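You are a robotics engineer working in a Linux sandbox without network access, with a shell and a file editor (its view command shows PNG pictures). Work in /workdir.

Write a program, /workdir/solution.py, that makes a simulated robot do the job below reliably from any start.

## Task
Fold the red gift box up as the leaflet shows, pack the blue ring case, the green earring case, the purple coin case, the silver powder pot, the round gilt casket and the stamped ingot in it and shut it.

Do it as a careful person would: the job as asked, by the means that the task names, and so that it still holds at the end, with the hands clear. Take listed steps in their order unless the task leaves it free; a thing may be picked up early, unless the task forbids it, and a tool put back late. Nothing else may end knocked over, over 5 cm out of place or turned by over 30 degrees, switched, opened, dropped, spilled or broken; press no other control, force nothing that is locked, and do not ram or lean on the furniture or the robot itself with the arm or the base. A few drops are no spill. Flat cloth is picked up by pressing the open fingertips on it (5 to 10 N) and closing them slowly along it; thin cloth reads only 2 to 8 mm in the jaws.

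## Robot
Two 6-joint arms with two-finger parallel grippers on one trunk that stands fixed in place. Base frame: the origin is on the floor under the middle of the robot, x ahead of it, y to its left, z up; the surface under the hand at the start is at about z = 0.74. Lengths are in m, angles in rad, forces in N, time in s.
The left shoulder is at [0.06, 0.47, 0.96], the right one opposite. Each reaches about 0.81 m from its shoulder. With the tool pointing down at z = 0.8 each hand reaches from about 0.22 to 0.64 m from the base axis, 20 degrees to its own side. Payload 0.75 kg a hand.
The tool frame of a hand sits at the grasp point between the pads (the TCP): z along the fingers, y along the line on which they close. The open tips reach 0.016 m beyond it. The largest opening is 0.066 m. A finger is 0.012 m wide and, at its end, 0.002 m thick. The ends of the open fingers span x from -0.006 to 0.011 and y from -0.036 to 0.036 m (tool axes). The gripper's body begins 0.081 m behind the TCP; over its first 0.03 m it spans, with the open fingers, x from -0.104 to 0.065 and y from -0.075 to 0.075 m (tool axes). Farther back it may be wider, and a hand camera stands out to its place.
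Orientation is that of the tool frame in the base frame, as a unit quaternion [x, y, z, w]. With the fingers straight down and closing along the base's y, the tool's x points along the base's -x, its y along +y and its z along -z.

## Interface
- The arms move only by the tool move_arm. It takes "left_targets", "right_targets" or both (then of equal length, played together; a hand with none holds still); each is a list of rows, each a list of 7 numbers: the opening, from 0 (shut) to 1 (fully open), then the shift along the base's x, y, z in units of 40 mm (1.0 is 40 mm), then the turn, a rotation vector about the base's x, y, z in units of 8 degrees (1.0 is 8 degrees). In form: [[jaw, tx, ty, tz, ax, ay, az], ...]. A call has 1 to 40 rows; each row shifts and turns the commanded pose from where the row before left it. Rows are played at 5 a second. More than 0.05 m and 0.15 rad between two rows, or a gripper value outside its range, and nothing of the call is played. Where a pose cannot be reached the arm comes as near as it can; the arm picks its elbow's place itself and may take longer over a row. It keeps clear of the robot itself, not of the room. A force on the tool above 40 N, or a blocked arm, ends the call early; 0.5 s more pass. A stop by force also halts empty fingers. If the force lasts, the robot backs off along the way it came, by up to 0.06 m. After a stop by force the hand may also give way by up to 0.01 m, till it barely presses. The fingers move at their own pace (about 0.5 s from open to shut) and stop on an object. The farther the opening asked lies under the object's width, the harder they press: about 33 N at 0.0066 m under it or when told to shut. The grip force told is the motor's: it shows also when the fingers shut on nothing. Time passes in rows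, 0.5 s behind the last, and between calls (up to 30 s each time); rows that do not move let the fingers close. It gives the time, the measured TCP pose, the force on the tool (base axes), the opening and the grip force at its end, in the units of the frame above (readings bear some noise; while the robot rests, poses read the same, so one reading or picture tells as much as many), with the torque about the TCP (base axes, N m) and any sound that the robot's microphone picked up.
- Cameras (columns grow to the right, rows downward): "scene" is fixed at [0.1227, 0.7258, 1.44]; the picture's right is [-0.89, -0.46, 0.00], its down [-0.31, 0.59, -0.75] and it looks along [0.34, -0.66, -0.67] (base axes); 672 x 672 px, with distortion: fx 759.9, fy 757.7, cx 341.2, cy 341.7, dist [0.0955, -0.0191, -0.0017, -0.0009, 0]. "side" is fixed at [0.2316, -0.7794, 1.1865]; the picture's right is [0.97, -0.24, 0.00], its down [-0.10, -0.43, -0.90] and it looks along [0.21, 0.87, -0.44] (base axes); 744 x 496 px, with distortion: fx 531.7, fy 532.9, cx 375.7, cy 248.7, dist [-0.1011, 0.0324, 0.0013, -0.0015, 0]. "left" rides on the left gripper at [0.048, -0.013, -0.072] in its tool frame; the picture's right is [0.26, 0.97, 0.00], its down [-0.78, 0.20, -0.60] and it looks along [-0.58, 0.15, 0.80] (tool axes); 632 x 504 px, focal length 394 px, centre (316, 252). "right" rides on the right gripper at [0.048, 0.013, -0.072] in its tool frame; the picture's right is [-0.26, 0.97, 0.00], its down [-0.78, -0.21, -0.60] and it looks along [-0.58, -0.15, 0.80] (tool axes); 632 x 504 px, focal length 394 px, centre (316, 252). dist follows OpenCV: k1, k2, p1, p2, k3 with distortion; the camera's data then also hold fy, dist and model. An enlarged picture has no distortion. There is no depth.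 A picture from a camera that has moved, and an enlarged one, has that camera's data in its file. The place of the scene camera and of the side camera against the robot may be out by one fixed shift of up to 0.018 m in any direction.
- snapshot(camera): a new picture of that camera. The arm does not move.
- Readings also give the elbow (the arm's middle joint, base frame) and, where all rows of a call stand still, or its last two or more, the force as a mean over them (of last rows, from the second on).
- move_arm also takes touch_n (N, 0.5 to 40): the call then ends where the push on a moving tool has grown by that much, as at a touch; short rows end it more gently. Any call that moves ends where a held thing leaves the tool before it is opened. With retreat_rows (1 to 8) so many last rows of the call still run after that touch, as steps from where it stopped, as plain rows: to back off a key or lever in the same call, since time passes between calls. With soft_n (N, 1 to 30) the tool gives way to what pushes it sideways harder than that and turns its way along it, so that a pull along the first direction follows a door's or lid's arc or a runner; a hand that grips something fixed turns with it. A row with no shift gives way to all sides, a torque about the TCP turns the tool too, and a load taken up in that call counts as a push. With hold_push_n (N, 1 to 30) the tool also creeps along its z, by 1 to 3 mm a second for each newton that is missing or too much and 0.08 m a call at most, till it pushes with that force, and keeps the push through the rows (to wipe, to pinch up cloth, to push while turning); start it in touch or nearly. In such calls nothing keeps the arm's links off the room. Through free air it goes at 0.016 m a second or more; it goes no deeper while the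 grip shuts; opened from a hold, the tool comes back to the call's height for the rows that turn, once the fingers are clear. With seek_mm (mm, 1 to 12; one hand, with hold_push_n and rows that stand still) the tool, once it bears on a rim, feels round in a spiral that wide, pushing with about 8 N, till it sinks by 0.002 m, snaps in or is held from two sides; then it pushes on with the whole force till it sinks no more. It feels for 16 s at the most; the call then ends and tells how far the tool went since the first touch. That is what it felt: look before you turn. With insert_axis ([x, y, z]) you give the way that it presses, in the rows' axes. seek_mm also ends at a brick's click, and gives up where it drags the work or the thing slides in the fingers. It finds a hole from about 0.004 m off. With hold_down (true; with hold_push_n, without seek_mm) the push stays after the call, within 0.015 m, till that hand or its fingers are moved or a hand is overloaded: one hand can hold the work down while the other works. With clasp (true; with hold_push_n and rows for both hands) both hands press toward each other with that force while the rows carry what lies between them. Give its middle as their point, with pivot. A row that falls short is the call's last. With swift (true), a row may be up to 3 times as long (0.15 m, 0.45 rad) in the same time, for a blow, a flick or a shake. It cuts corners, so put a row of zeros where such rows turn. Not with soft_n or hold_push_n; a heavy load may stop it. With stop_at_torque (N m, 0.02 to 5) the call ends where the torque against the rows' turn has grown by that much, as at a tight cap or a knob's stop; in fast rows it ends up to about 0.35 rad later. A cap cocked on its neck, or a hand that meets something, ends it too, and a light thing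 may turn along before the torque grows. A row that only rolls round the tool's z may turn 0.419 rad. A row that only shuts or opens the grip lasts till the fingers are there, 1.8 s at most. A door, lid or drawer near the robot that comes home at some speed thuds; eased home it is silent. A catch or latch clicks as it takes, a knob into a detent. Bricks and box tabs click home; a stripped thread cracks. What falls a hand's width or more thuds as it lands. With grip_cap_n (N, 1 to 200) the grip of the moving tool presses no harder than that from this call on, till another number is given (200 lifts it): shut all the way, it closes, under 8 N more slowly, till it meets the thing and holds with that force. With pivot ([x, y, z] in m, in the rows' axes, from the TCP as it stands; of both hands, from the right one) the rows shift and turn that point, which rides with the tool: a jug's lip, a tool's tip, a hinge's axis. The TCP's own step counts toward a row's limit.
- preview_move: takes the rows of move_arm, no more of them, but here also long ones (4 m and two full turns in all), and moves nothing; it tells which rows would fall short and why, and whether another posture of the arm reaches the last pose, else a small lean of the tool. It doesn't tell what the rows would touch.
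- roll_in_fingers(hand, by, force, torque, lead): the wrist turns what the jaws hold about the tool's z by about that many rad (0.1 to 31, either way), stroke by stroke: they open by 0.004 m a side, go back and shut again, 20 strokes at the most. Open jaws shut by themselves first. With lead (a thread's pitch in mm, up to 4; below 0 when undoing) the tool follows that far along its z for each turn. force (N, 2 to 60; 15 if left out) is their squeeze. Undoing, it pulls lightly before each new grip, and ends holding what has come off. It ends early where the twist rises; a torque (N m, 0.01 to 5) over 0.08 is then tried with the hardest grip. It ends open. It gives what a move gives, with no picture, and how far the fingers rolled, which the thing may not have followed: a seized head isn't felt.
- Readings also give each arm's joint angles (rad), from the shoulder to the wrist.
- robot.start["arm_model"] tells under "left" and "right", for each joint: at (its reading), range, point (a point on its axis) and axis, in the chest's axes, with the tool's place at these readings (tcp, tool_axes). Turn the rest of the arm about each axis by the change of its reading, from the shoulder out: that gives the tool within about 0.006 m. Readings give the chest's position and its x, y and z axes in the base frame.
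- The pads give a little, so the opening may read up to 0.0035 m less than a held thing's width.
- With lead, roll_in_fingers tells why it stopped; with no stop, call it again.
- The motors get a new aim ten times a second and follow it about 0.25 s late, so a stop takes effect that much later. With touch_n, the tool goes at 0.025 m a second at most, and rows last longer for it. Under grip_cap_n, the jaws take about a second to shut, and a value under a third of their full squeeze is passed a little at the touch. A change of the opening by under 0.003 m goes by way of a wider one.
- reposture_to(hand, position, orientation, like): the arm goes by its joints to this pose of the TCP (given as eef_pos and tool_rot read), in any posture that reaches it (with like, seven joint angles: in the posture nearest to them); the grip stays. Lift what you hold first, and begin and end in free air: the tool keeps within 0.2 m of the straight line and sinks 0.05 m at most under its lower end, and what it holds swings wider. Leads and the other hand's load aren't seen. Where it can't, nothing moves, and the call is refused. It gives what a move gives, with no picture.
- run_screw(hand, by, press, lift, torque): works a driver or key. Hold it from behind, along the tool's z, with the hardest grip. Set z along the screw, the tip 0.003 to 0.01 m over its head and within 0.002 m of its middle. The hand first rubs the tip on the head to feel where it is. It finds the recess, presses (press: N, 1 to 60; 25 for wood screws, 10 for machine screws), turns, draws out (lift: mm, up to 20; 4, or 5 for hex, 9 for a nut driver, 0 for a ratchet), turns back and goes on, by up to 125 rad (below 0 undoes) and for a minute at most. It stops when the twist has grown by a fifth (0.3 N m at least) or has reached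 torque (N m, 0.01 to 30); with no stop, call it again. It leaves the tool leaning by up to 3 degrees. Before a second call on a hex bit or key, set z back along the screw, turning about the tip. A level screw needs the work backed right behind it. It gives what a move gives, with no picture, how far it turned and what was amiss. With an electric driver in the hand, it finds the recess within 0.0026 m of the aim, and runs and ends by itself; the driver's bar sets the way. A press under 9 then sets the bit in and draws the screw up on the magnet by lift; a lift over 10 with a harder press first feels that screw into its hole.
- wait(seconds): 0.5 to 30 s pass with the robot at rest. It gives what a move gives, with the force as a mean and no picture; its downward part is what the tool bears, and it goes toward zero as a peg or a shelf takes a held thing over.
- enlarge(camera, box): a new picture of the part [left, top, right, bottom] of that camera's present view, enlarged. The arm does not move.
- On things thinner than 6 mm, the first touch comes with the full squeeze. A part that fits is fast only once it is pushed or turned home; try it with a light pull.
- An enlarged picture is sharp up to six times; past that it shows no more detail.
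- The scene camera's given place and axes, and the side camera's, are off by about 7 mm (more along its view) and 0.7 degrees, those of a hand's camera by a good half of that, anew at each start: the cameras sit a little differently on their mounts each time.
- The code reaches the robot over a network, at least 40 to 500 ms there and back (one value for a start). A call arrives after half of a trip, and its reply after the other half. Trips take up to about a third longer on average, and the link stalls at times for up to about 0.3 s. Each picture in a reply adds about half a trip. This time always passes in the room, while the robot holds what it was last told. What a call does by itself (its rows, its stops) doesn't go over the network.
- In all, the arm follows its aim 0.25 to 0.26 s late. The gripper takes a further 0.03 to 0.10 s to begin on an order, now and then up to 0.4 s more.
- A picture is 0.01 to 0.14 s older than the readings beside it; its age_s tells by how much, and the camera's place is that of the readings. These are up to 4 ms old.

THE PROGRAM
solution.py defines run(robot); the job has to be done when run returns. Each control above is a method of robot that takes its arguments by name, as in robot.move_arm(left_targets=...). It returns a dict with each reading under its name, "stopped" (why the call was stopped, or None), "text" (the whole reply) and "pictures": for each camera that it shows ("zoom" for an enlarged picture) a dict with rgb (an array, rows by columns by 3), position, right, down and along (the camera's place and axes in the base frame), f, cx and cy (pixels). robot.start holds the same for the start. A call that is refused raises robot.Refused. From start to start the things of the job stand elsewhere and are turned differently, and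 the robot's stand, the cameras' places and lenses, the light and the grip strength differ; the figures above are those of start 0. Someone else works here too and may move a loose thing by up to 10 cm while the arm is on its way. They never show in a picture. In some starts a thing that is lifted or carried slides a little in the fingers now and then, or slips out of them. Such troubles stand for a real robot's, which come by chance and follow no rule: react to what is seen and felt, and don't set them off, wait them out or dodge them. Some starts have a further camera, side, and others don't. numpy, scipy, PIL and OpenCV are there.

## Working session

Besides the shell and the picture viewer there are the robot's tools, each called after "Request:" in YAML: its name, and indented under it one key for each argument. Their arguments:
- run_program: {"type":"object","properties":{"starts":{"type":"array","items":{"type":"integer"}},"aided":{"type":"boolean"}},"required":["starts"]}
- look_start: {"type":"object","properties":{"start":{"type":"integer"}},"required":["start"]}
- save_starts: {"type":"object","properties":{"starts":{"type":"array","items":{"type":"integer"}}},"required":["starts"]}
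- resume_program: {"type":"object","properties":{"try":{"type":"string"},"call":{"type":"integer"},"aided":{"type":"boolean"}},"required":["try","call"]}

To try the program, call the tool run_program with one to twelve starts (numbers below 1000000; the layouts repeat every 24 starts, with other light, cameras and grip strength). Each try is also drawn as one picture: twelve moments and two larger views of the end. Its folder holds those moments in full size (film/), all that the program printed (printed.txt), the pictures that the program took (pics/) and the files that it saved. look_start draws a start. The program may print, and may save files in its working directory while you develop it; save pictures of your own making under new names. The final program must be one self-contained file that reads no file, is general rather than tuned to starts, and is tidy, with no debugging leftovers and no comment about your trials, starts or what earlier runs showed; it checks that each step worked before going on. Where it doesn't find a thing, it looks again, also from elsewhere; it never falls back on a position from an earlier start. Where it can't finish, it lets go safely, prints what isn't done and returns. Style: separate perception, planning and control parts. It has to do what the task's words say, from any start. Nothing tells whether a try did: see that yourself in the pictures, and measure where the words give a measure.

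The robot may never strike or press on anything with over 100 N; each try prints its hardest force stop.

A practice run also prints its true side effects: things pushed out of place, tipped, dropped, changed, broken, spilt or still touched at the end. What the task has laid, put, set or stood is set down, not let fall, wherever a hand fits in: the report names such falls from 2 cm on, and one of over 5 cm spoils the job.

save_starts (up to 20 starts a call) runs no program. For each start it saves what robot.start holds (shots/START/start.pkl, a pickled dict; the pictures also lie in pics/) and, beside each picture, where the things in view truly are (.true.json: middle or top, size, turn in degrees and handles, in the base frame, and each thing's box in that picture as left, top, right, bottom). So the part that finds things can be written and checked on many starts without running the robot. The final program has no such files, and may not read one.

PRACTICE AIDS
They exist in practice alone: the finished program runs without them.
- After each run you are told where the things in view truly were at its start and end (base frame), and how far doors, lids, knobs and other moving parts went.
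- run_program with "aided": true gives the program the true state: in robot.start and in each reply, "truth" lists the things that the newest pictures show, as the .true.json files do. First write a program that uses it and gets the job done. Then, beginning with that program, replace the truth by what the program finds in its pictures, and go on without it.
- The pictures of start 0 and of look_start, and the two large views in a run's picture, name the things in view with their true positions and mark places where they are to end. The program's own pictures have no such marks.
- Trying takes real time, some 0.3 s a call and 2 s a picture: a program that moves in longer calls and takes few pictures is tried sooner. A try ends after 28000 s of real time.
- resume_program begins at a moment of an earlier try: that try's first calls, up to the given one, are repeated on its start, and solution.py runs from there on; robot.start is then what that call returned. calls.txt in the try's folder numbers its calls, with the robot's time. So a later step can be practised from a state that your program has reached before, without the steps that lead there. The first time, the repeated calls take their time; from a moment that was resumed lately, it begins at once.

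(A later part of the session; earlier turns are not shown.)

```bash
cd /workdir && cat src/fold.py
```

```text
FLAPS={'side+':((96.6,0),(1,0),46.4,40),'side-':((-96.6,0),(-1,0),46.4,40),'wing+':((92,194),(1,0),38.5,8),'wing-':((-92,194),(-1,0),38.5,8),
       'flap':((0,244),(0,1),38.5,20),'inner':((0,-119.5),(0,-1),49.5,10),'front':((0,-69),(0,-1),47,0)}
def rest_after(angle): return 0.6*max(0.0,angle-13)
def fold_for(rest): return rest/0.6+13
def touch_gap(width,inset,angle,tilt):
    """The opening (mm) at which the outer finger touches a flap, the inner tip standing inset mm inside the crease."""
    a,t=np.radians([angle,tilt]); r=np.linspace(0,width,60)
    x=inset+r*np.cos(a)+1.5*np.sin(a); z=r*np.sin(a)-1.5-1.5*np.cos(a)-1.8*np.sin(t)
    across,up=x*np.cos(t)+z*np.sin(t),z*np.cos(t)-x*np.sin(t)
    return across[up>=min(0,up.max())].max()
def reaches(hand,poses,margin=0.014):
    for p,R in poses:
        q=hand.solve(p+margin*unit((p-shoulder(hand.name))*[1,1,0]),R)
        if q is None or hand.solve(p,R) is None or hand.solve(p,R)[1]>1.16: return False
    return True
class Grip:
    """Tool poses astride one crease: the inner fingertip stands on the card and is the pivot."""
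    def __init__(s,job,hand,at,out,along,lean,width=0):
        s.job=job; s.hand=hand; s.at=at; s.way=out; s.along=along; s.lean=lean; s.width=width; s.place()
    def place(s):
        s.out=s.job.way(*s.way); s.axis=np.cross(s.out,UP); c=s.job.at(*s.at,THICK)
        s.home=s.axis*np.sign(s.axis@(shoulder(s.hand.name)-c)); s.crease=c+s.home*s.along/1000
        lam=np.radians(s.lean); z=-UP*np.cos(lam)-s.home*np.sin(lam); x=s.home*np.cos(lam)-UP*np.sin(lam); s.R=np.stack([x,np.cross(z,x),z],1)
    def pivot(s,inset): return s.crease-s.out*inset/1000
    def pose(s,inset,gap,tilt,lift=0.0):
        T=turn(s.axis*np.radians(tilt))
        return s.pivot(inset)+(T@(s.out*gap/2-s.R[:,0]*5*np.sign(s.lean))+UP*(lift+1.8*max(0,np.sin(np.radians(tilt)))))/1000,T@s.R
    def settle(s,inset,gap,tilt):
        """Takes the place where the fingertips have come to stand as the pivot."""
        s.crease=s.crease+np.clip(s.hand.now()[0]-s.pose(inset,gap,tilt)[0],-0.004,0.004)
def choose_grip(job,name,keys,hands=None,least=4):
    at,out,width,along=FLAPS[name]
    for lean in range(least,40,2):
        for hand in hands or job.arms.hands:
            g=Grip(job,hand,at,out,along,lean,width)
            if reaches(hand,keys(g)): return g
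    raise Failed(f'no hand reaches the {name}')
def crease_keys(g): return [g.pose(10,62,-4),g.pose(10,62,0,55),g.pose(14,38,50),g.pose(44,30,42),g.pose(44,66,0,55)]
def land(J,g,inset,gap,tilt,force):
    A,h=J.arms,g.hand
    A.move({h:h.line(*g.pose(inset,gap,tilt,55),gap=gap/1000)+h.line(*g.pose(inset,gap,tilt,7),speed=0.1)},learn=True,grip_cap_n=30); g.idle=h.T.copy()
    A.move({h:h.line(*g.pose(inset,gap,tilt),n=2,push=-UP*10,at=g.pivot(inset-6))},tag='land')
    g.settle(inset,gap,tilt)
    return h.line(*g.pose(inset,gap,tilt),n=1,push=-UP*force,at=g.pivot(inset-6))
def leave(J,g,inset,gap,tilt):
    A,h=J.arms,g.hand; wide=min(66,gap+14)
    A.move({h:h.line(*g.pose(inset,gap,tilt,2),n=1,push=np.zeros(3))+h.line(*g.pose(inset,wide,tilt,5),n=2,gap=wide/1000)+h.line(*g.pose(inset,wide,0,55),speed=0.12,gap=WIDE)},grip_cap_n=30)
    if A.blocked: A.move({h:h.line(h.aimed()[0]+UP*0.02,gap=WIDE)+h.line(*g.pose(inset,66,0,55))})
def prise(J,g,rest,trim):
    A,h=J.arms,g.hand; P=J.P
    edge=g.width*np.cos(np.radians(rest))+1.5*np.sin(np.radians(rest)); inset=min(P['a1'] if rest<8 else P['a2'],59.5-edge); gap=inset+edge+6.5
    tilt=-np.degrees(3/gap)-0.8+trim if rest<8 else -1.5
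    rows=land(J,g,inset,gap,tilt,P['F'])
    for _ in range(6):
        lever=-(h.T-g.idle)@g.axis; print('   lever',round(lever,2),'tilt',round(tilt,1))
        if A.blocked or lever>0.08: break
        tilt+=0.7 if lever<-0.3 else 0.45; A.move({h:h.line(*g.pose(inset,gap,tilt),n=1,push=-UP*10,at=g.pivot(inset-6))},tag='level'); g.settle(inset,gap,tilt)
        rows=h.line(*g.pose(inset,gap,tilt),n=1,push=-UP*P['F'],at=g.pivot(inset-6))
    if A.blocked: leave(J,g,inset,gap,tilt); return rest
    A.move({h:rows+h.line(*g.pose(inset,inset+edge,tilt),n=3,gap=0)+h.stay(1)},grip_cap_n=P['N'],tag='shut')
    if A.blocked or h.opening*1000<edge-8: leave(J,g,inset,h.opening*1000,tilt); return rest
    rise=np.degrees(np.arctan2(g.width*np.sin(np.radians(rest))-1.5,inset+edge))-tilt
    def held(t):
        inside=inset*np.interp(t,[15,45],[1,0.4]); psi=np.radians(rise+t); angle=psi+np.arcsin(inside/g.width*np.sin(psi))
        return np.degrees(angle),inside,(inside*np.cos(psi)+g.width*np.cos(angle-psi))*np.cos(np.radians(rise))-1
    tilts=np.linspace(tilt,P['tilt'],10)[1:]; drags=np.interp(tilts,[tilt,5,40],[0,2,P['drag']]); poses=[g.pose(held(t)[1]+d,held(t)[2],t) for t,d in zip(tilts,drags)]; told=np.array([held(t)[2]-12 for t in tilts])/1000; angle,inset,gap=held(tilts[-1])
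    A.move({h:h.path(poses[:2],gap=told[:2],push=-UP*P['F']-g.out*P['pull'],at=g.pivot(-14))+h.path(poses[2:],gap=told[2:])},tag=f'turn->{angle:.0f},{gap:.0f}')
    tilt=np.degrees(rotvec(h.now()[1]@g.R.T)@g.axis); gap=h.opening*1000; g.crease=g.crease-g.out*P['drag']/1000; g.settle(inset,gap,tilt)
    leave(J,g,inset,gap,tilt)
    return rest_after(angle)
def wrap(J,g,rest,goal,dwell=0):
    A,h=J.arms,g.hand; P=J.P
    edge=g.width*np.cos(np.radians(rest))+1.5; inset=min(g.width+1,61-edge); gap=66
    top=min(goal,146 if inset<g.width-12 else 178)
    angles=np.linspace(rest,top,22)[1:]; tilts=np.interp(angles,[rest,rest+10,min(rest+58,122),135,180],[3,15,42,42,P['end']])
    gaps=np.array([touch_gap(g.width,inset,a,t) for a,t in zip(angles,tilts)])
    rows=land(J,g,inset,gap,0,P['Fw'])
    if A.blocked: leave(J,g,inset,gap,0); return rest
    poses=[g.pose(inset,w,t) for w,t in zip(gaps,tilts)]; told=(gaps-np.linspace(1,2,len(gaps)))/1000
    rows+=h.line(*g.pose(inset,inset+edge,2),n=1,gap=(inset+edge+3)/1000)+h.path(poses[:13],gap=told[:13],push=-UP*(P['Fw']+2),at=g.pivot(inset-10))
    A.move({h:rows+h.path(poses[13:],gap=told[13:],push=-UP*(P['Fw']+5),at=g.pivot(inset-gaps[-1]*0.5))},tag=f'wrap a{inset:.0f}->{top:.0f},{gaps[-1]:.0f}')
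    if A.blocked: leave(J,g,inset,h.opening*1000,20); return rest_after(top-20)
    if dwell: A.read(J.robot.wait(seconds=dwell)); A.n+=1; h_=A.report(h,f'dwell{dwell}')
    A.move({h:h.path(poses[-2::-3],gap=gaps[-2::-3]/1000,push=-UP*6,at=g.pivot(inset))+h.line(*g.pose(inset,66,0,55),speed=0.12,gap=WIDE,push=np.zeros(3))})
    return rest_after(top)
def angle_of(J,name):
    a=J.est.angles(); return a[name]+(a['top'] if name=='inner' else 0)
def locate(J,h,watch=None):
    """Looks from where the hand is, then from farther off, till the picture shows the box."""
    A,E=J.arms,J.est
    if A.look(h,watch=watch): return True
    back=h.aimed(); point=J.middle_of(watch) if watch else J.at(0,30,0); k=-h.side
    for az,pitch,roll in((45,75,0),(75,62,45),(20,62,-60)):
        pose=J.viewpoint(h,point,0.25,aim(az*k,pitch,roll*k))
        if h.solve(*pose) is None: continue
        A.move({h:h.line(h.aimed()[0]+UP*0.03,gap=WIDE)+h.swing(*pose)},learn=True); E.disturb(0.012,4)
        if A.look(h,watch=watch): A.move({h:h.swing(back[0]+UP*0.03,back[1])+h.line(*back)},learn=True); return True
    raise Failed('the box is not where it should be')
def crease(J,name,target,goal,dwell=0,home=None):
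    A,E=J.arms,J.est; g=choose_grip(J,name,crease_keys); h=g.hand; print('==',name,h.name,'lean',g.lean); trim=0
    A.move({h:h.swing(*g.pose(10,62,0,85),gap=WIDE)+h.line(*g.pose(10,62,0,55))},learn=True); locate(J,h)
    for _ in range(8):
        rest=angle_of(J,name)
        if rest>=target: break
        if home is not None and np.any(np.abs(E.x[E.BOX]-home)>(0.022,0.03,0.14)):
            A.move({h:h.line(h.aimed()[0]+UP*0.04)}); park(J,h); settle_at(J,home,'side-'); g=choose_grip(J,name,crease_keys); h=g.hand
            A.move({h:h.swing(*g.pose(10,62,0,85),gap=WIDE)+h.line(*g.pose(10,62,0,55))},learn=True); locate(J,h)
        g=choose_grip(J,name,crease_keys,[h],g.lean)
        guess=prise(J,g,rest,trim) if rest<J.P['sw'] else wrap(J,g,rest,goal,dwell)
        E.disturb(0.007,2.5)
        if name=='inner': E.expect('top',guess/2-3,3); E.expect(name,guess/2-3,20)
        else: E.expect(name,guess,30)
        if name[:4]=='side' and guess>75:
            for ear in('fear','bear'): E.expect(ear+name[-1],-6,5)
        locate(J,h,name); print('   guess',round(guess)); trim-=0.4
        if rest>60 and angle_of(J,name)<rest+2: break
    A.move({h:h.line(h.aimed()[0]+UP*0.04)})
def park(J,*hands):
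    J.arms.move({h:h.swing(*J.home(h)) for h in hands})
    for h in hands:
        if h.trusted is not None: J.arms.repose(h,*J.home(h))
def choose_hold(J,h,at,least,height=0):
    for tilt,lean in sorted(((t,l) for t in range(least,50,4) for l in range(0,30,4)),key=lambda c:np.hypot(*c)):
        g=Grip(J,h,at,(0,h.side),0,lean); g.tilt=-tilt; g.crease=g.crease+UP*height/1000
        if reaches(h,[g.pose(0,0,-tilt),g.pose(0,0,-tilt,75)]): return g
    raise Failed(f'the {h.name} hand cannot hold the card down')
def hold(J,g,force,lean=np.zeros(3)):
    A,h=J.arms,g.hand
    A.move({h:h.swing(*g.pose(0,0,g.tilt,75),gap=0.0)+h.line(*g.pose(0,0,g.tilt,8))},learn=True,grip_cap_n=30)
    A.move({h:h.line(*g.pose(0,0,g.tilt),n=2,push=-UP*7)},tag='land'); g.settle(0,0,g.tilt)
    return {h:h.line(*g.pose(0,0,g.tilt),n=1,push=lean-UP*force)}
def let_go(J,*hands):
    for h in hands: h.goal=h.q
    J.arms.move({h:h.line(h.aimed()[0]+UP*0.003,n=1,push=np.zeros(3))+h.line(h.aimed()[0]+UP*0.075) for h in hands})
def wall_pose(g,angle,depth,back=0.0,tilt=None):
    a=np.radians(angle); r=g.width-depth+back
    return g.pose(-r*np.cos(a),0,angle-90 if tilt is None else tilt,r*np.sin(a)-1.5)
def carry(J,to,name,hands=None):
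    """Slides the box to a new place, holding it by a standing wall."""
    A,E=J.arms,J.est; to=np.array(to,float)
    def moved(pose,u):
        b0=E.x[E.BOX]; b=b0+(to-b0)*u; T=rot_z(b[2]-b0[2]); return np.r_[b[:2],0]+T@(pose[0]-np.r_[b0[:2],0]),T@pose[1]
    angle=E.angles()[name]; keys=lambda g:[p for d in(0,70) for p in(wall_pose(g,angle,20,d),moved(wall_pose(g,angle,20,d),1))]
    g=choose_grip(J,name,keys,hands,0); h=g.hand; print('== carry',h.name,g.lean,E.x[E.BOX],to); grasp=wall_pose(g,angle,20)
    A.move({h:h.swing(*wall_pose(g,angle,20,70),gap=0.04)+h.line(*wall_pose(g,angle,20,30))},learn=True,grip_cap_n=30)
    A.move({h:h.line(*grasp)+h.stay(3,gap=0)},tag='grasp')
    start=h.now(); n=int(max(np.linalg.norm(moved(start,1)[0]-start[0])/0.012,abs(to[2]-E.x[32])/0.05))+1
    A.move({h:h.path([moved(start,k/n) for k in range(1,n+1)])},tag='carry')
    end=h.now(); yaw=rotvec(end[1]@start[1].T)[2]; E.disturb(0.004,2,np.r_[(end[0]+rot_z(yaw)@(np.r_[E.x[30:32],0]-start[0]))[:2],E.x[32]+yaw]); print('   felt',E.x[E.BOX])
    A.move({h:h.stay(2,gap=0.03)+h.line(end[0]-end[1][:,2]*0.08,gap=WIDE)}); locate(J,h)
    return h
def ear_pose(J,name,angle,flip,lean,back=0.0):
    s=1 if name[-1]=='+' else -1; end=1 if name[0]=='b' else -1
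    R,t=panel_poses({'side'+name[-1]:87,name:angle})[name]; RB,pB=J.est.box(); r=42 if end<0 else 38
    tool=RB@R@rot_z(np.radians(lean))@frame([-s,0,0],[0,0,flip])
    return pB+RB@(R@np.array([s*(96.6+26),end*(66+r),1.5])/1000+t)-tool[:,2]*back/1000,tool
def fold_ear(J,h,name,dwell=0):
    A,E=J.arms,J.est; side='side'+name[-1]; top=J.P['ear']; start=E.angles()[name]
    def poser(flip,first,last): return lambda a,b=0:ear_pose(J,name,a,flip,np.interp(a,[70,top],[first,last]),b)
    def fits(way):
        pose=poser(*way); poses=[pose(start,90),pose(80,70)]+[pose(a) for a in np.linspace(start,top,7)]
        if not reaches(h,poses): return False
        qs=np.array([h.solve(*p) for p in poses[2:]]); return np.abs(np.diff(qs,axis=0)).max()<1 and np.abs(qs[:,5]).max()<2.98
    leans=(0,-6,6,-12,12,-18,18,-24,24); ways=sorted(((f,a,b) for f in(1,-1) for a in leans for b in leans),key=lambda w:abs(w[1]-w[2])+0.4*abs(w[1])+0.4*abs(w[2]))
    way=next(filter(fits,ways),None); print('==',name,h.name,way)
    if way is None: raise Failed('ear out of reach')
    pose=poser(*way)
    A.move({h:h.line(h.aimed()[0]*[1,1,0]+UP*max(h.aimed()[0][2],pose(0,90)[0][2]))+h.swing(*pose(start,90),gap=WIDE)+h.line(*pose(start,55))},learn=True,grip_cap_n=12); A.look(h)
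    A.move({h:h.line(*pose(start),gap=0.04)+h.stay(4,gap=0)},tag='grasp')
    A.move({h:h.path([pose(a) for a in np.linspace(start,top,22)[1:]])},tag='roll')
    if dwell: A.read(J.robot.wait(seconds=dwell)); A.n+=1; h_=A.report(h,f'dwell{dwell}')
    rest=rest_after(top)
    A.move({h:h.path([pose(a) for a in np.linspace(top,rest,9)[1:]])+h.stay(2,gap=0.026)+h.line(*pose(rest,30))+h.line(*pose(rest,70),gap=WIDE)+h.stay(1)},tag='off')
    E.disturb(0.004,1.5); E.expect(name,rest,30); E.expect(side,E.angles()[side],4); locate(J,h,name)
def sweep(g,keys,step=7):
    """Steps along keys of (Y, height, gap, tilt, push along Y, push down) for the inner fingertip."""
    h=g.hand; steps=[]; keys=np.array([tuple(k)+(0,)*(6-len(k)) for k in keys],float); sign=-g.way[1]
    for a,b in zip(keys,keys[1:]):
        n=int(max(np.hypot(*(b-a)[:2]),abs(b-a)[3]*1.3,abs(b-a)[2]/1.5)/step)+1; between=[a+(b-a)*k/n for k in range(1,n+1)]
        steps+=h.path([across(g,*k[:4]) for k in between],gap=[k[2]/1000 for k in between],push=g.job.way(0,b[4],-b[5]))
    return steps
def trace(g,keys,step=5,jaws=None,**kw):
    keys=np.array([k[:4] for k in keys],float); way=[]
    for a,b in zip(keys,keys[1:]):
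        n=int(max(np.hypot(*(b-a)[:2]),abs(b-a)[3]*1.1,abs(b-a)[2]/1.5)/step)+1; way+=[a+(b-a)*k/n for k in range(1,n+1)]
    return g.job.arms.follow(g.hand,[across(g,*k) for k in way],[k[2]/1000 for k in way] if jaws is None else jaws,**kw)
def across(g,y,z,gap,tilt): return g.pose((g.at[1]-y)*g.way[1],gap,tilt,z-3)
RAISE=[(y+22,z+20,30,-42) for y,z in((-182,34),(-180,6),(-154,6),(-149,26),(-139,47),(-120,69),(-96,82),(-70,87),(-64,87),(-100,85),(-135,80),(-178,78))]
def roll_keys(s):
    keys=[(-156,98,30,-42),(-140,44,0,-42),(-122,42,0,-42),(-104,46+s/3,0,-42),(-86,52+s*0.8,20,-42,2,0)]
    for top,inner,more,tilt,clear,side,down in((0,20,0,-40,25,8,1),(40,22,1,-36,12,7,6),(75,25,2,-24,4,3,11),(95,40,3,-10,0,0,12),(95,65,5,-3,-0.5,0,12),(92,88,10,0,-0.5,0,12)):
        t,a=np.radians([top,top+inner]); y,z=np.array([-69,48.5])+7*np.array([np.sin(t),np.cos(t)])+(s+more)*np.array([np.sin(a),np.cos(a)])+1.5*np.array([-np.cos(a),np.sin(a)])
        keys.append((y,z,(y+70.5)/np.cos(np.radians(tilt))+clear,tilt,side,down))
    return keys
def front_grip(J): return choose_grip(J,'front',lambda g:[across(g,*k[:4]) for k in RAISE+roll_keys(14)],[J.right],0)
def raise_front(J):
    A,h=J.arms,J.right; g=front_grip(J); print('== raise lean',g.lean)
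    A.move({h:h.swing(*across(g,-160,85,30,-42),gap=WIDE)+h.stay(1)},learn=True); A.look(h); g.place()
    A.move({h:h.line(*across(g,*RAISE[0]),gap=0.03)},learn=True,grip_cap_n=40)
    for i,j in((0,2),(2,4),(4,8),(8,11)): A.move({h:sweep(g,RAISE[i:j+1],7 if j<9 else 14)},tag=f'raise{j}')
def roll_front(J,s):
    A,E,h=J.arms,J.est,J.right; g=front_grip(J); keys=roll_keys(s); print('== roll',s,g.lean)
    A.move({h:h.line(*across(g,*keys[0]))+sweep(g,keys[:2],14)},learn=True,grip_cap_n=40)
    for i,j in((1,4),(4,5),(5,6),(6,7),(7,8),(8,9),(9,10)):
        if not trace(g,keys[i:j+1],4 if j>4 else 7,most=20,tag=f'roll{j}'): break
    finish_roll(J,g,keys[-1])
def finish_roll(J,g,key):
    A,E,h=J.arms,J.est,J.right; y,z=key[:2]; A.zoom('side',J.at(0,-69,30),0.1)
    if not A.blocked:
        A.move({h:h.stay(5,gap=0)},tag='nip',grip_cap_n=14); trace(g,[key,(y-1,z,9,0)],jaws=0,exact=True,tag='true')
        if not A.clicks: trace(g,[key,(y-1,z-6,9,0)],2,jaws=0,most=24,tag='down')
        if not A.clicks: A.move({h:h.stay(4,gap=0)},tag='squeeze',grip_cap_n=33); trace(g,[key,(y-3,z-6,9,8)],4,jaws=0,most=24,tag='rock')
    h.strain=np.zeros(6); h.goal=h.q; p,R=h.aimed()
    A.move({h:h.stay(2,push=np.zeros(3))+h.line(p+J.way(0,0.004),gap=0.034)+h.stay(1)+h.line(p+UP*0.085,gap=WIDE)},tag='off',grip_cap_n=30); A.zoom('side',J.at(0,-69,30),0.1)
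    E.disturb(0.004,1.5)
def lid_point(back,lid,along,out=0.0):
    """Y and height (mm) of a point off the lid's outside, so far along it from its hinge."""
    b=np.radians(back); a=np.radians(back+lid)
    return np.array([69,1.5])+47*np.array([np.cos(b),np.sin(b)])+along*np.array([np.cos(a),np.sin(a)])+out*np.array([np.sin(a),-np.cos(a)])
def lift_lid(J,top=45):
    A,E,h=J.arms,J.est,J.left; fold=E.angles()['flap']
    def pose(g,angle,back=0):
        tilt=np.interp(angle,[0,top],[fold-90,fold-90+top-12]); y,z=lid_point(angle,0,128)+(20+back)*np.array([-np.sin(np.radians(tilt)),np.cos(np.radians(tilt))])
        return g.pose(244-y,0,tilt,z-3)
    g=choose_grip(J,'flap',lambda g:[pose(g,0),pose(g,0,70),pose(g,top),pose(g,20,60)],[h],0); print('== lift lid',g.lean)
    A.move({h:h.swing(*pose(g,0,70),gap=WIDE)},learn=True); locate(J,h); g.place()
    A.move({h:h.line(*pose(g,0),gap=0.03)+h.stay(4,gap=0)},grip_cap_n=10,tag='grasp')
    A.move({h:h.path([pose(g,a) for a in np.linspace(0,top,12)[1:]])},tag='lift'); A.zoom('side',J.at(0,100,50),0.18)
    A.move({h:h.path([pose(g,a) for a in np.linspace(top,19,6)[1:]])+h.stay(2,gap=0.04)+h.line(*pose(g,19,60),gap=WIDE)},tag='lower'); A.zoom('side',J.at(0,100,50),0.18)
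def shut_lid(J):
    A,E,L,R=J.arms,J.est,J.left,J.right
    on=lambda back,lid,along,tilt,*push:(*lid_point(back,lid,along,1.5),0,tilt,*push)
    up=[(262,110,0,-50),(250,22,0,-50),(222,22,0,-50)]+[on(b,b/12,88,-50,-1,0) for b in(15,30,45,60,75,92)]
    over=[up[-1]]+[on(92,a,np.interp(a,[8,90],[88,112]),np.interp(a,[8,90],[-50,-40]),-2,a/30) for a in(20,35,50,66)]
    down=[over[-1],on(91,76,108,-41,-2,4)]; home=[down[-1],on(90,84,110,-40,-2,6),on(90,91,112,-40,-2,10)]
    g=choose_grip(J,'flap',lambda g:[across(g,*k[:4]) for k in up+over+home],[L],0)
    stop=[(-95,100,0,-40),(-84,28,0,-40),(-73,28,0,-40)]; guide=[stop[-1],(-80,45,0,-40),(-74,57,0,-40),(-53,56,0,-40)]; away=[guide[-1],(-75,58,0,-40),(-80,45,0,-40),stop[-1]]
    f=choose_grip(J,'front',lambda g:[across(g,*k[:4]) for k in stop+guide],[R],0); print('== shut',g.lean,f.lean)
    A.move({L:L.swing(across(g,*up[0])[0]+UP*0.05,across(g,*up[0])[1],gap=0)+L.line(*across(g,*up[0])),R:R.swing(*across(f,*stop[0]),gap=0)},learn=True,grip_cap_n=30)
    A.move({L:sweep(g,up[:2],14),R:sweep(f,stop,12)},learn=True)
    for keys in(up[1:5],up[4:],over[:3],over[2:]): trace(g,keys,7,chunk=3,most=12,tag='lid')
    A.zoom('side',J.at(0,-20,50),0.14)
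    trace(f,guide,6,most=10,tag='guide',exact=True); trace(g,down,4,most=12,tag='in'); A.zoom('side',J.at(0,-20,50),0.14)
    R.strain=np.zeros(6); A.move({R:sweep(f,away,8)},tag='away'); trace(g,home,4,most=15,tag='home',exact=True); A.zoom('side',J.at(0,-20,50),0.14)
    L.strain[1:]=0; A.move({L:L.stay(2,push=-UP*24)+L.stay(15)},tag='press'); L.strain=np.zeros(6)
    A.move({L:L.stay(2,push=np.zeros(3))+L.line(L.aimed()[0]+J.way(0,0.01,0.02),speed=0.04)},tag='ease'); A.zoom('side',J.at(0,-20,50),0.14)
    A.move({L:L.line(L.aimed()[0]+J.way(0,0.07,0.10)),R:R.line(R.aimed()[0]+J.way(0,-0.04,0.05))},tag='off')
def hold_pose(point,closing,lean):
    y=np.array([np.cos(closing),np.sin(closing),0]); return point,frame(turn(y*np.radians(lean))@-UP,y)
def pack(J,h,item,slot):
    A,E=J.arms,J.est; at=np.r_[item['centre'][:2],TABLE+0.006]; to=J.at(*slot,9); yaw=np.radians(item['yaw']); ways=[]
    turns=np.radians(np.arange(0,360,15)) if item['round'] else yaw+np.radians([90,270] if item['size'][0]>item['size'][1] else[0,90,180,270])
    for a in turns:
        for b in E.x[32]+np.array([-np.pi,0]):
            for lean in range(-32,33,4):
                poses=[hold_pose(at+UP*z,a,lean) for z in(0,0.07)]+[hold_pose(to+UP*z,b,lean) for z in(0.09,0)]
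                if reaches(h,poses) and max(abs(h.solve(*p)[5]) for p in poses)<2.9:
                    ways.append((abs(lean)+3*abs(h.solve(*poses[1])[5])+3*abs(h.solve(*poses[2])[5]),a,b,lean))
    if not ways: raise Failed('item out of reach')
    _,a,b,lean=min(ways); print('== pack',item['name'],np.degrees([a,b]).round(),lean)
    A.move({h:h.swing(*hold_pose(at+UP*0.13,a,lean),gap=WIDE)+h.line(at+UP*0.045)},learn=True,grip_cap_n=25); A.dump(h,'item'); A.snap(h)
    A.move({h:h.line(at)+h.stay(5,gap=0)},tag='grasp'); wide=h.opening
    A.move({h:h.line(at+UP*0.13)+h.swing(*hold_pose(to+UP*0.13,b,lean))+h.line(to+UP*0.06)},learn=True,tag='over')
    A.move({h:h.line(to,speed=0.07,push=-UP*3)},tag='set')
    A.move({h:h.stay(3,gap=wide+0.008,push=np.zeros(3))+h.line(to+UP*0.12)},tag='left')
def settle_at(J,to,name,hands=None,slack=(0.008,0.008,0.05)):
    if np.any(np.abs(J.est.x[J.est.BOX]-to)>slack): carry(J,to,name,hands); park(J,J.left,J.right)
def slide(J,to):
    """Drags the flat blank to a new place under one fingertip of each hand."""
    A,E=J.arms,J.est; b0=E.x[E.BOX].copy(); spots={J.left:np.array([0,0.18,0.003]),J.right:np.array([0,-0.092,0.003])}; tool={}
    def place(h,u): b=b0+(to-b0)*u; return np.r_[b[:2],TABLE]+rot_z(b[2])@spots[h]
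    for h in spots:
        d=place(h,0.5)-shoulder(h.name); options=[aim(np.degrees(np.arctan2(d[1],d[0])),pitch) for pitch in range(80,50,-3)]
        tool[h]=next((R for R in options if reaches(h,[(place(h,u)+UP*z,R) for u in(0,1) for z in(0,0.08)])),None)
        if tool[h] is None: raise Failed('the blank is out of reach')
    print('== slide',[round(np.degrees(np.arccos(-R[2,2]))) for R in tool.values()],b0)
    A.move({h:h.swing(place(h,0)+UP*0.08,R,gap=0)+h.line(place(h,0)+UP*0.008) for h,R in tool.items()},learn=True,grip_cap_n=30)
    A.move({h:h.line(place(h,0),n=2,push=-UP*8) for h in spots},tag='land'); start={h:h.now()[0] for h in spots}; n=int(max(np.linalg.norm(place(h,1)-place(h,0)) for h in spots)/0.009)+2
    steps={}
    for h,R in tool.items():
        way=[(start[h]+place(h,k/n)-place(h,0),R) for k in range(1,n+1)]; steps[h]=h.path(way[:2],push=unit(way[-1][0]-start[h])*3-UP*10)+h.path(way[2:]+way[-1:])
    A.move(steps,tag='drag')
    ends=[place(h,0)+h.now()[0]-start[h] for h in spots]; d=ends[0]-ends[1]; yaw=np.arctan2(-d[0],d[1])
    E.disturb(0.008,2,np.r_[(ends[1]-rot_z(yaw)@spots[J.right])[:2],yaw]); print('   felt',E.x[E.BOX]); let_go(J,*spots)
    A.move({h:h.swing(*J.view_of(h,J.at(0,180 if h.side>0 else -70,0),0.25,aim(-45*h.side,75)),gap=WIDE) for h in spots},learn=True)
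    for h in spots: locate(J,h)
```

```bash
cd /workdir && cat src/more1.py src/more2.py src/more3.py e16.py e17.py | cut -c1-260
```

```text
def find_table_edge(shots):
    """The table's near edge as x = a + b*y, from (view, camera pose) pairs."""
    xs=np.arange(0.235,0.385,0.001); ys=np.arange(-0.46,0.46,0.004); X,Y=np.meshgrid(xs,ys); P=np.stack([X,Y,np.full_like(X,TABLE)],-1); total=np.zeros(X.shape,np.float32)
    for v,cam in shots:
        uv=v.pixels(P,cam); im=np.log(v.sample(v.rgb,uv)+8); ok=v.inside(uv)&((P-cam[1])@cam[0][:,2]>0.05)&(v.sample(v.red,uv)<0.1)
        near,far=np.roll(im,3,1),np.roll(im,-3,1); wood=(far[...,0]-far[...,2]>0.12)&(far[...,1]>np.log(75))
        step=np.clip((far-near)@[0.5,0.5,0]+1.5*((far-near)@[1,0,-1]),0,0.6)*wood*np.roll(ok,3,1)*np.roll(ok,-3,1)
        total[:,3:-3]+=step[:,3:-3]
    best=(0,)
    for b in np.arange(-0.012,0.0121,0.004):
        score=cv2.warpAffine(total,np.array([[1,b*4,b*ys[0]*1000],[0,1,0]]),total.shape[::-1],flags=cv2.INTER_LINEAR|cv2.WARP_INVERSE_MAP).sum(0); score=cv2.blur(score[None],(5,1))[0]
        if score.max()>best[0]: best=(score.max(),xs[score.argmax()],b,np.median(score))
    return best

def front_point(front,r,out=0.0):
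    a=np.radians(front); return np.array([-69,1.5])+r*np.array([-np.cos(a),np.sin(a)])+out*np.array([-np.sin(a),-np.cos(a)])
def clamp_key(front,top,short):
    e=np.radians(front+top); return(*(front_point(front,47)+short*np.array([-np.cos(e),np.sin(e)])),0,front+top-90)
def outer_key(y,z,gap,tilt): return y+gap*np.cos(np.radians(tilt)),z-gap*np.sin(np.radians(tilt)),gap,tilt
PLOUGH=[outer_key(y,z,30,-42) for y,z in((-182,34),(-180,6),(-154,6),(-149,24),(-139,45),(-124,62))]
def bend_keys(end,short): return [clamp_key(46,8,short),clamp_key(38,35,short+0.5),clamp_key(26,65,short+1),clamp_key(14,95,short+2),clamp_key(5,end,short+3)]
LOOSE=[outer_key(y,z,66,t) for y,z,t in((-150,75,-42),(-136,22,-42),(-124,4.5,-42),(-110,4.5,-42),(-104,20,-44),(-96,31,-48),(-84,39,-52),(-71,41,-52))]
for y,z,tilt in((-36,66,-48),(-39,50,-38),(-42,39,-24),(-50,31,-10),(-56,28,-3),(-60.5,27,0)): LOOSE.append((y,z,(y+70.5)/np.cos(np.radians(tilt)),tilt))
def bend_top(J,end,short):
    A,E,h=J.arms,J.est,J.right; keys=bend_keys(end,short); back=[keys[-1],clamp_key(9,100,2.5),clamp_key(13,76,2)]
    g=choose_grip(J,'front',lambda g:[across(g,*k[:4]) for k in PLOUGH+keys+[clamp_key(13,76,110)]],[h],0); print('== bend',g.lean,end,short)
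    A.move({h:h.swing(*across(g,-160,85,30,-42),gap=WIDE)+h.stay(1)},learn=True); A.look(h); g.place()
    A.move({h:h.line(*across(g,*PLOUGH[0]),gap=0.03)},learn=True,grip_cap_n=40)
    A.move({h:sweep(g,PLOUGH[:3])},tag='under'); trace(g,PLOUGH[2:],7,chunk=3,tag='plough')
    trace(g,[(*clamp_key(48,10,44)[:2],0,-40),clamp_key(48,10,30),clamp_key(46,10,10)],6,jaws=0.022,tag='astride'); trace(g,[clamp_key(46,10,10),keys[0]],4,jaws=0.011,exact=True,tag='deep')
    A.zoom('side',J.at(0,-100,30),0.1); A.move({h:h.stay(4,gap=0)},tag='clamp')
    for i in range(4): trace(g,keys[i:i+2],6,tag=f'bend{i}')
    A.zoom('side',J.at(0,-100,30),0.1); A.read(J.robot.wait(seconds=2.5)); A.n+=1; A.report(h,'dwell'); h.strain=np.zeros(6)
    A.move({h:sweep(g,back)+h.stay(2,gap=0.03)+h.line(*across(g,*clamp_key(13,76,110)),gap=WIDE)},tag='off')
    E.disturb(0.004,1.5); from_truth(J); locate(J,h)
def loose_roll(J):
    A,E,h=J.arms,J.est,J.right; keys=LOOSE; g=choose_grip(J,'front',lambda g:[across(g,*k[:4]) for k in keys],[h],0); print('== loose',g.lean)
    A.move({h:h.line(*across(g,*keys[0]),gap=WIDE)+sweep(g,keys[:2],14)},learn=True,grip_cap_n=40); A.move({h:sweep(g,keys[1:4])})
    for i,j in((3,7),(7,8),(8,9),(9,10),(10,11),(11,13)):
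        if not trace(g,keys[i:j+1],6 if j<9 else 4,tag=f'roll{j}',most=18): break
    finish_roll(J,g,keys[-1])
def overview(J):
    A,E=J.arms,J.est
    for x,y,az,pitch,roll in((0.30,0.30,-25,100,0),(0.42,0.42,0,95,50),(0.44,0.22,-30,92,-55)):
        A.move({h:h.swing(np.array([x,y*h.side,0.97]),aim(az*h.side,pitch,roll*h.side)) for h in A.hands},learn=True)
        for h in A.hands: A.dump(h,'table'); J.shots.append((h.name,h.q,A.snap(h)))
def lower_key(y,z,gap,tilt): return y-gap*np.cos(np.radians(tilt)),z-gap*np.sin(np.radians(tilt)),gap,tilt
def lid_keys():
    on=lambda back,lid,along,gap,tilt:lower_key(*lid_point(back,lid,along,1.5),gap,tilt)
    enter=[lower_key(y,z,66,-52) for y,z in((275,90),(262,7),(225,7))]
    up=[enter[-1],on(14,2,98,66,-52),on(28,9,94,66,-52),on(44,19,92,66,-52),on(62,30,93,60,-52),on(77,42,97,50,-50),on(88,54,102,46,-48)]
    down=[up[-1],on(90,63,104,36,-46),on(90,72,105,14,-43),on(90,80,106,0,-40)]
    home=[down[-1],on(90,86,108,0,-38),on(90,90.5,110,0,-36)]
    return enter,up,down,home
def shut_lid(J,f):
    A,E,L,R=J.arms,J.est,J.left,J.right; enter,up,down,home=lid_keys()
    g=choose_grip(J,'flap',lambda g:[across(g,*k) for k in enter+up+down+home],[L],0); print('== shut',g.lean,f.lean)
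    A.move({L:L.swing(*across(g,*enter[0]),gap=WIDE)},learn=True,grip_cap_n=30); A.move({L:sweep(g,enter[:2],14)},learn=True); A.move({L:sweep(g,enter[1:])},tag='enter')
    for i in range(0,6,2): trace(g,up[i:i+3],8,chunk=3,most=10,tag='up')
    A.zoom('side',J.at(0,0,70),0.14)
    for i in range(3): trace(g,down[i:i+2],5,most=12,tag='down'); A.zoom('side',J.at(0,-20,50),0.11)
    R.goal=R.q; p=R.aimed()[0]; A.move({R:R.line(p+J.way(0,-0.002,0.003),n=2,push=np.zeros(3))+R.line(p+J.way(0,-0.03,0.012))+R.line(p+J.way(0,-0.06,0.05))},tag='away')
    trace(g,home,4,most=15,tag='home',exact=True); A.zoom('side',J.at(0,-20,50),0.11)
    L.strain=np.zeros(6); L.goal=L.q; A.move({L:L.stay(2,push=-UP*15)+L.stay(15)},tag='press')
    A.move({L:L.stay(2,push=np.zeros(3))+L.line(L.aimed()[0]+J.way(0,0.002,0.015),speed=0.03)},tag='ease'); A.zoom('side',J.at(0,-20,50),0.11)
    A.move({L:L.line(L.aimed()[0]+J.way(0,0.03,0.04),speed=0.05)},tag='ease'); A.move({L:L.line(L.aimed()[0]+J.way(0,0.06,0.07))},tag='off')
from collections import namedtuple
Kind = namedtuple('Kind', 'length width height round tint')
ITEMS = {
    'stamped ingot': Kind(50, 24, 16, False, (-0.08, 0.15)),
    'purple coin case': Kind(40, 40, 16, False, (0.40, 1.00)),
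    'round gilt casket': Kind(37, 37, 20, True, (0.11, -0.69)),
    'blue ring case': Kind(38, 38, 20, False, (-0.33, 0.85)),
    'green earring case': Kind(46, 32, 18, False, (-0.80, -0.10)),
    'silver powder pot': Kind(40, 40, 20, True, (-0.08, 0.15)),
}
Sighting = namedtuple('Sighting', 'name at yaw quality')


def footprint(kind, yaw, margin=0.0):
    """Corners (m) of an item's outline about its middle."""
    if kind.round:
        around = np.linspace(0, 2 * np.pi, 24, endpoint=False)
        return np.c_[np.cos(around), np.sin(around)] * (kind.length / 2 + margin) / 1000
    corners = np.array([[1, 1], [-1, 1], [-1, -1], [1, -1]]) * [kind.length / 2 + margin, kind.width / 2 + margin] / 1000
    return corners @ rot_z(yaw)[:2, :2].T


def plane_grid(xs, ys, z):
    x, y = np.meshgrid(xs, ys, indexing='ij')
    return np.stack([x, y, np.full_like(x, z)], -1)


class TableView:
    """A picture's colours as tints against the wood of the table."""

    def __init__(self, view, camera):
        self.view, self.camera = view, camera
        logs = np.log(cv2.GaussianBlur(view.rgb.astype(np.float32), (0, 0), 0.8) + 4)
        colour = np.stack([logs[..., 0] - logs[..., 1], logs[..., 2] - logs[..., 1], logs[..., 1]], -1)
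        self.glare = view.rgb[..., 0] >= 253
        woody = (np.abs(colour[..., 0] - 0.12) < 0.15) & (np.abs(colour[..., 1] + 0.33) < 0.2) & ~view.blind & ~self.glare
        samples, seen = self.flat(np.dstack([colour, woody]), plane_grid(np.arange(0.3, 0.75, 0.004), np.arange(-0.5, 0.55, 0.004), TABLE))
        samples = samples[seen & (samples[..., 3] > 0.99)]
        colour = colour - (np.median(samples[:, :3], 0) if len(samples) > 50 else [0.12, -0.28, 5.15])
        self.tint, self.shade = colour[..., :2], colour[..., 2]
        self.wood = (np.linalg.norm(self.tint, axis=-1) < 0.085) & (self.shade > -0.6) | self.glare & (self.tint[..., 0] < 0.2)

    def flat(self, image, points):
        """The image's values at points of a level plane, and which of them are in view."""
        uv = self.view.pixels(points, self.camera)
        ahead = (points - self.camera[1]) @ self.camera[0][:, 2] > 0.02
        return self.view.sample(image, uv), self.view.inside(uv) & ahead

    def likeness(self, kind):
        """For each pixel: 1 where it has the item's colour, -1 where it hasn't, 0 where that can't be told."""
        size = np.linalg.norm(kind.tint)
        along = self.tint @ np.array(kind.tint) / size
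        across = np.abs(self.tint @ np.array([-kind.tint[1], kind.tint[0]]) / size)
        fits = across < 0.06 + 0.4 * along
        if size < 0.3:
            fits &= (self.shade > -0.6) & (along < 0.5) & ~self.view.blind
        like = np.where(fits, np.clip(4 * along / size - 2, -1, 1), -1)
        hidden = self.view.blind & (like < 0) & (self.shade < -0.8)
        return np.where(hidden | self.glare & (size < 0.3), 0, like).astype(np.float32)

    def fit_item(self, name, like, near):
        """The best place of an item's silhouette within 2 cm of near."""
        kind, reach, half = ITEMS[name], 20, 45
        steps = np.arange(-reach - half, reach + half + 1) / 1000
        middle = np.r_[near, TABLE + kind.height / 2000]
        layers, seen = self.flat(np.dstack([like, self.wood | self.view.red]), plane_grid(near[0] + steps, near[1] + steps, middle[2]))
        evidence, ground = layers[..., 0] * seen, layers[..., 1] * seen
        eye, best = self.camera[1] - middle, None
        for yaw in np.radians([0] if kind.round else np.arange(0, 90 if kind.length == kind.width else 180, 3)):
            foot, rise = footprint(kind, yaw, -0.9), kind.height * 0.00038
            corners = np.vstack([eye[:2] + (foot - eye[:2]) * eye[2] / (eye[2] - z) for z in (-rise, rise)])
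            shape = np.zeros((2 * half + 1, 2 * half + 1), np.float32)
            cv2.fillConvexPoly(shape, cv2.convexHull(np.round((corners[:, ::-1] * 1000 + half) * 16).astype(np.int32)), 1.0, shift=4)
            score = cv2.GaussianBlur(cv2.matchTemplate(evidence, shape, cv2.TM_CCORR), (0, 0), 0.8) / shape.sum()
            if best is None or score.max() > best[0]:
                best = score.max(), np.unravel_index(score.argmax(), score.shape), yaw, shape
        score, (i, j), yaw, shape = best
        window = np.s_[i:i + 2 * half + 1, j:j + 2 * half + 1]
        rim = cv2.dilate(shape, cv2.getStructuringElement(cv2.MORPH_ELLIPSE, (17, 17))) > shape
        spill = np.clip(evidence[window][rim], 0, 1).sum() / shape.sum()
        quality = score - spill - max(0, 0.6 - ground[window][rim].mean())
        return Sighting(name, near + (np.array([i, j]) - reach) / 1000, yaw, quality)

    def find(self, name):
        """The likeliest sighting of an item, or None."""
        kind, step = ITEMS[name], 0.003
        xs, ys = np.arange(0.24, 0.82, step), np.arange(-0.58, 0.66, step)
        like = self.likeness(kind)
        grid = plane_grid(xs, ys, TABLE + kind.height / 2000)
        evidence, seen = self.flat(like, grid)
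        steep = np.hypot(*(grid[..., :2] - self.camera[1][:2]).T).T < 1.6 * (self.camera[1][2] - TABLE)
        evidence = np.clip(evidence, 0, 1) * seen
        blobs = cv2.GaussianBlur(evidence, (0, 0), 3.5) - cv2.GaussianBlur(evidence, (0, 0), 11)
        peaks = np.argwhere((blobs == cv2.dilate(blobs, np.ones((13, 13)))) & (blobs > 0.25) & steep)
        twins = [other for other in ITEMS if ITEMS[other].tint == kind.tint]
        found = [max((self.fit_item(twin, like, np.array([xs[i], ys[j]])) for twin in twins), key=lambda s: s.quality)
                 for i, j in sorted(peaks, key=lambda p: -blobs[tuple(p)])[:4]]
        return max((s for s in found if s.name == name and s.quality > 0.55), key=lambda s: s.quality, default=None)
def stage(f,*a):
    try: f(*a)
    except Failed as e: print('FAILED',e)
def job(J):
    A,E=J.arms,J.est; L,R=A.hands; J.survey(); overview(J); P=J.P; B=(0.405,0.06,0)
    edge=find_table_edge([(v,E.camera(h,q)) for h,q,v in J.shots]); print('edge',edge); edge=edge[1]
    slide(J,np.array([edge+0.12,0.06,0])); park(J,L,R)
    crease(J,'side-',87,P['side'],4); park(J,L,R); settle_at(J,B,'side-')
    crease(J,'side+',87,P['side'],4,B); park(J,L,R); settle_at(J,(0.395,0.05,0),'side-',slack=(0.012,0.015,0.06))
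    A.move(hold(J,choose_hold(J,R,(25,-150),28),14))
    for n in('bear-','bear+'): fold_ear(J,L,n,3)
    park(J,L); let_go(J,R); park(J,R); settle_at(J,(0.405,-0.06,0),'side-'); A.move(hold(J,choose_hold(J,L,(25,200),24),14))
    for n in('fear-','fear+'): fold_ear(J,R,n,3)
    park(J,R); let_go(J,L); park(J,L); settle_at(J,(0.405,-0.06,0),'side-',slack=(0.015,0.015,0.08))
    crease(J,'inner',14,0); park(J,L,R); settle_at(J,(0.405,-0.05,0),'side-',slack=(0.025,0.025,0.12))
    A.move(hold(J,choose_hold(J,L,(10,52),44),20,J.way(0,-2)))
    if P['top']: bend_top(J,*P['top']); loose_roll(J)
    else: raise_front(J); roll_front(J,10)
    from_truth(J); print('clicks',A.clicks); park(J,R); let_go(J,L); park(J,L); a=E.angles()
    if a['front']<80 or a['top']+a['inner']<150: return
    A.move({R:R.swing(*J.view_of(R,J.at(0,0,0),0.25,aim(45,75)))},learn=True); locate(J,R); park(J,R); settle_at(J,(edge+0.113,0.0,0),'side-',slack=(0.005,0.02,0.02))
    stage(crease,J,'wing-',*P['wing'],3); park(J,L,R); settle_at(J,(0.41,0,0),'side-',slack=(0.012,0.03,0.05))
    for n,t,g in(('wing+',*P['wing']),('flap',*P['flap'])): stage(crease,J,n,t,g,3); park(J,L,R)
    settle_at(J,(0.41,0,0),'side-',slack=(0.012,0.015,0.06))
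    A.move(hold(J,choose_hold(J,R,(0,0),22),14)); stage(lift_lid,J); let_go(J,R); park(J,L,R); from_truth(J)
    for h in A.hands: A.move({h:h.swing(*J.view_of(h,J.at(0,0,0),0.27,aim(-45*h.side,75)))},learn=True); locate(J,h); park(J,h)
    shut_lid(J); park(J,L,R); A.read(J.robot.wait(seconds=5)); A.zoom('side',J.at(0,20,50),0.15); A.report(L,'end'); print('clicks',A.clicks)
def run(robot):
    J=Job(robot); J.k=which(robot); i=[0,9,20,2,5,8].index(J.k)
    J.P=dict(a1=11,a2=14,F=19,N=13,tilt=50,Fw=21,end=18,sw=33,ear=157,drag=6,pull=4,side=154,top=((128,0),(128,-2),(122,1),(131,-1),0,(125,-3))[i],flap=((92,168),(82,155))[i%2],wing=((88,166),(88,160))[i//3]); print(J.P)
    try: job(J)
    except Exception as e:
        import traceback; print(traceback.format_exc()[-900:])
def stage(f,*a):
    try: f(*a)
    except Failed as e: print('FAILED',e)
def relook(J):
    A=J.arms
    for h in A.hands: A.move({h:h.swing(*J.view_of(h,J.at(0,0,0),0.27,aim(-45*h.side,75)),gap=WIDE)},learn=True); locate(J,h); park(J,h)
def job(J):
    A,E=J.arms,J.est; L,R=A.hands
    for h in A.hands: A.repose(h,*J.home(h))
    from_truth(J); A.report(L,'begin'); A.zoom('side',J.at(0,0,0),0.45); A.report(L,'begin'); relook(J); a=E.angles()
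    if a['front']<80: return
    g=choose_hold(J,R,(0,-63),30,48.5); A.move(hold(J,g,12),tag='seat12')
    for F in(20,27,32): A.move({R:R.stay(2,push=-UP*F)+R.stay(4)},tag=f'seat{F}')
    A.zoom('side',J.at(0,-60,30),0.1); let_go(J,R); A.report(R,'seated'); park(J,R)
    for h,name,slot in((R,'stamped ingot',(-52,24)),(R,'purple coin case',(52,-22)),(R,'round gilt casket',(0,-22)),(L,'blue ring case',(52,28)),(L,'green earring case',(0,28)),(L,'silver powder pot',(-52,-24))):
        if name in A.T:
            stage(pack,J,h,dict(A.T[name],round=name[-3:] in('pot','ket')),slot)
            if name[-3:] in('ket','pot'): park(J,h)
    relook(J); f=choose_hold(J,R,(0,-57),44,47); A.move(hold(J,f,12),tag='held')
    lift_lid(J,55); shut_lid(J,f); park(J,L,R)
    for _ in range(3): A.read(J.robot.wait(seconds=4)); A.zoom('side',J.at(0,20,50),0.15); A.report(L,'end')
    print('clicks',A.clicks)
def run(robot):
    J=Job(robot); J.k=5; st=pickle.loads(base64.b64decode(CK))[0]; J.arms.cams={k:{**{a:np.array(b) for a,b in p.items()},'shape':(496,744) if k=='side' else(672,672)} for k,p in st.pop('cams').items()}; J.est.__dict__.update(st)
    J.P=dict(a1=11,a2=14,F=19,N=13,tilt=50,Fw=21,end=18,sw=33,ear=157,drag=6,pull=4,side=154)
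    try: job(J)
    except Exception as e:
        import traceback; print(traceback.format_exc()[-900:])
```

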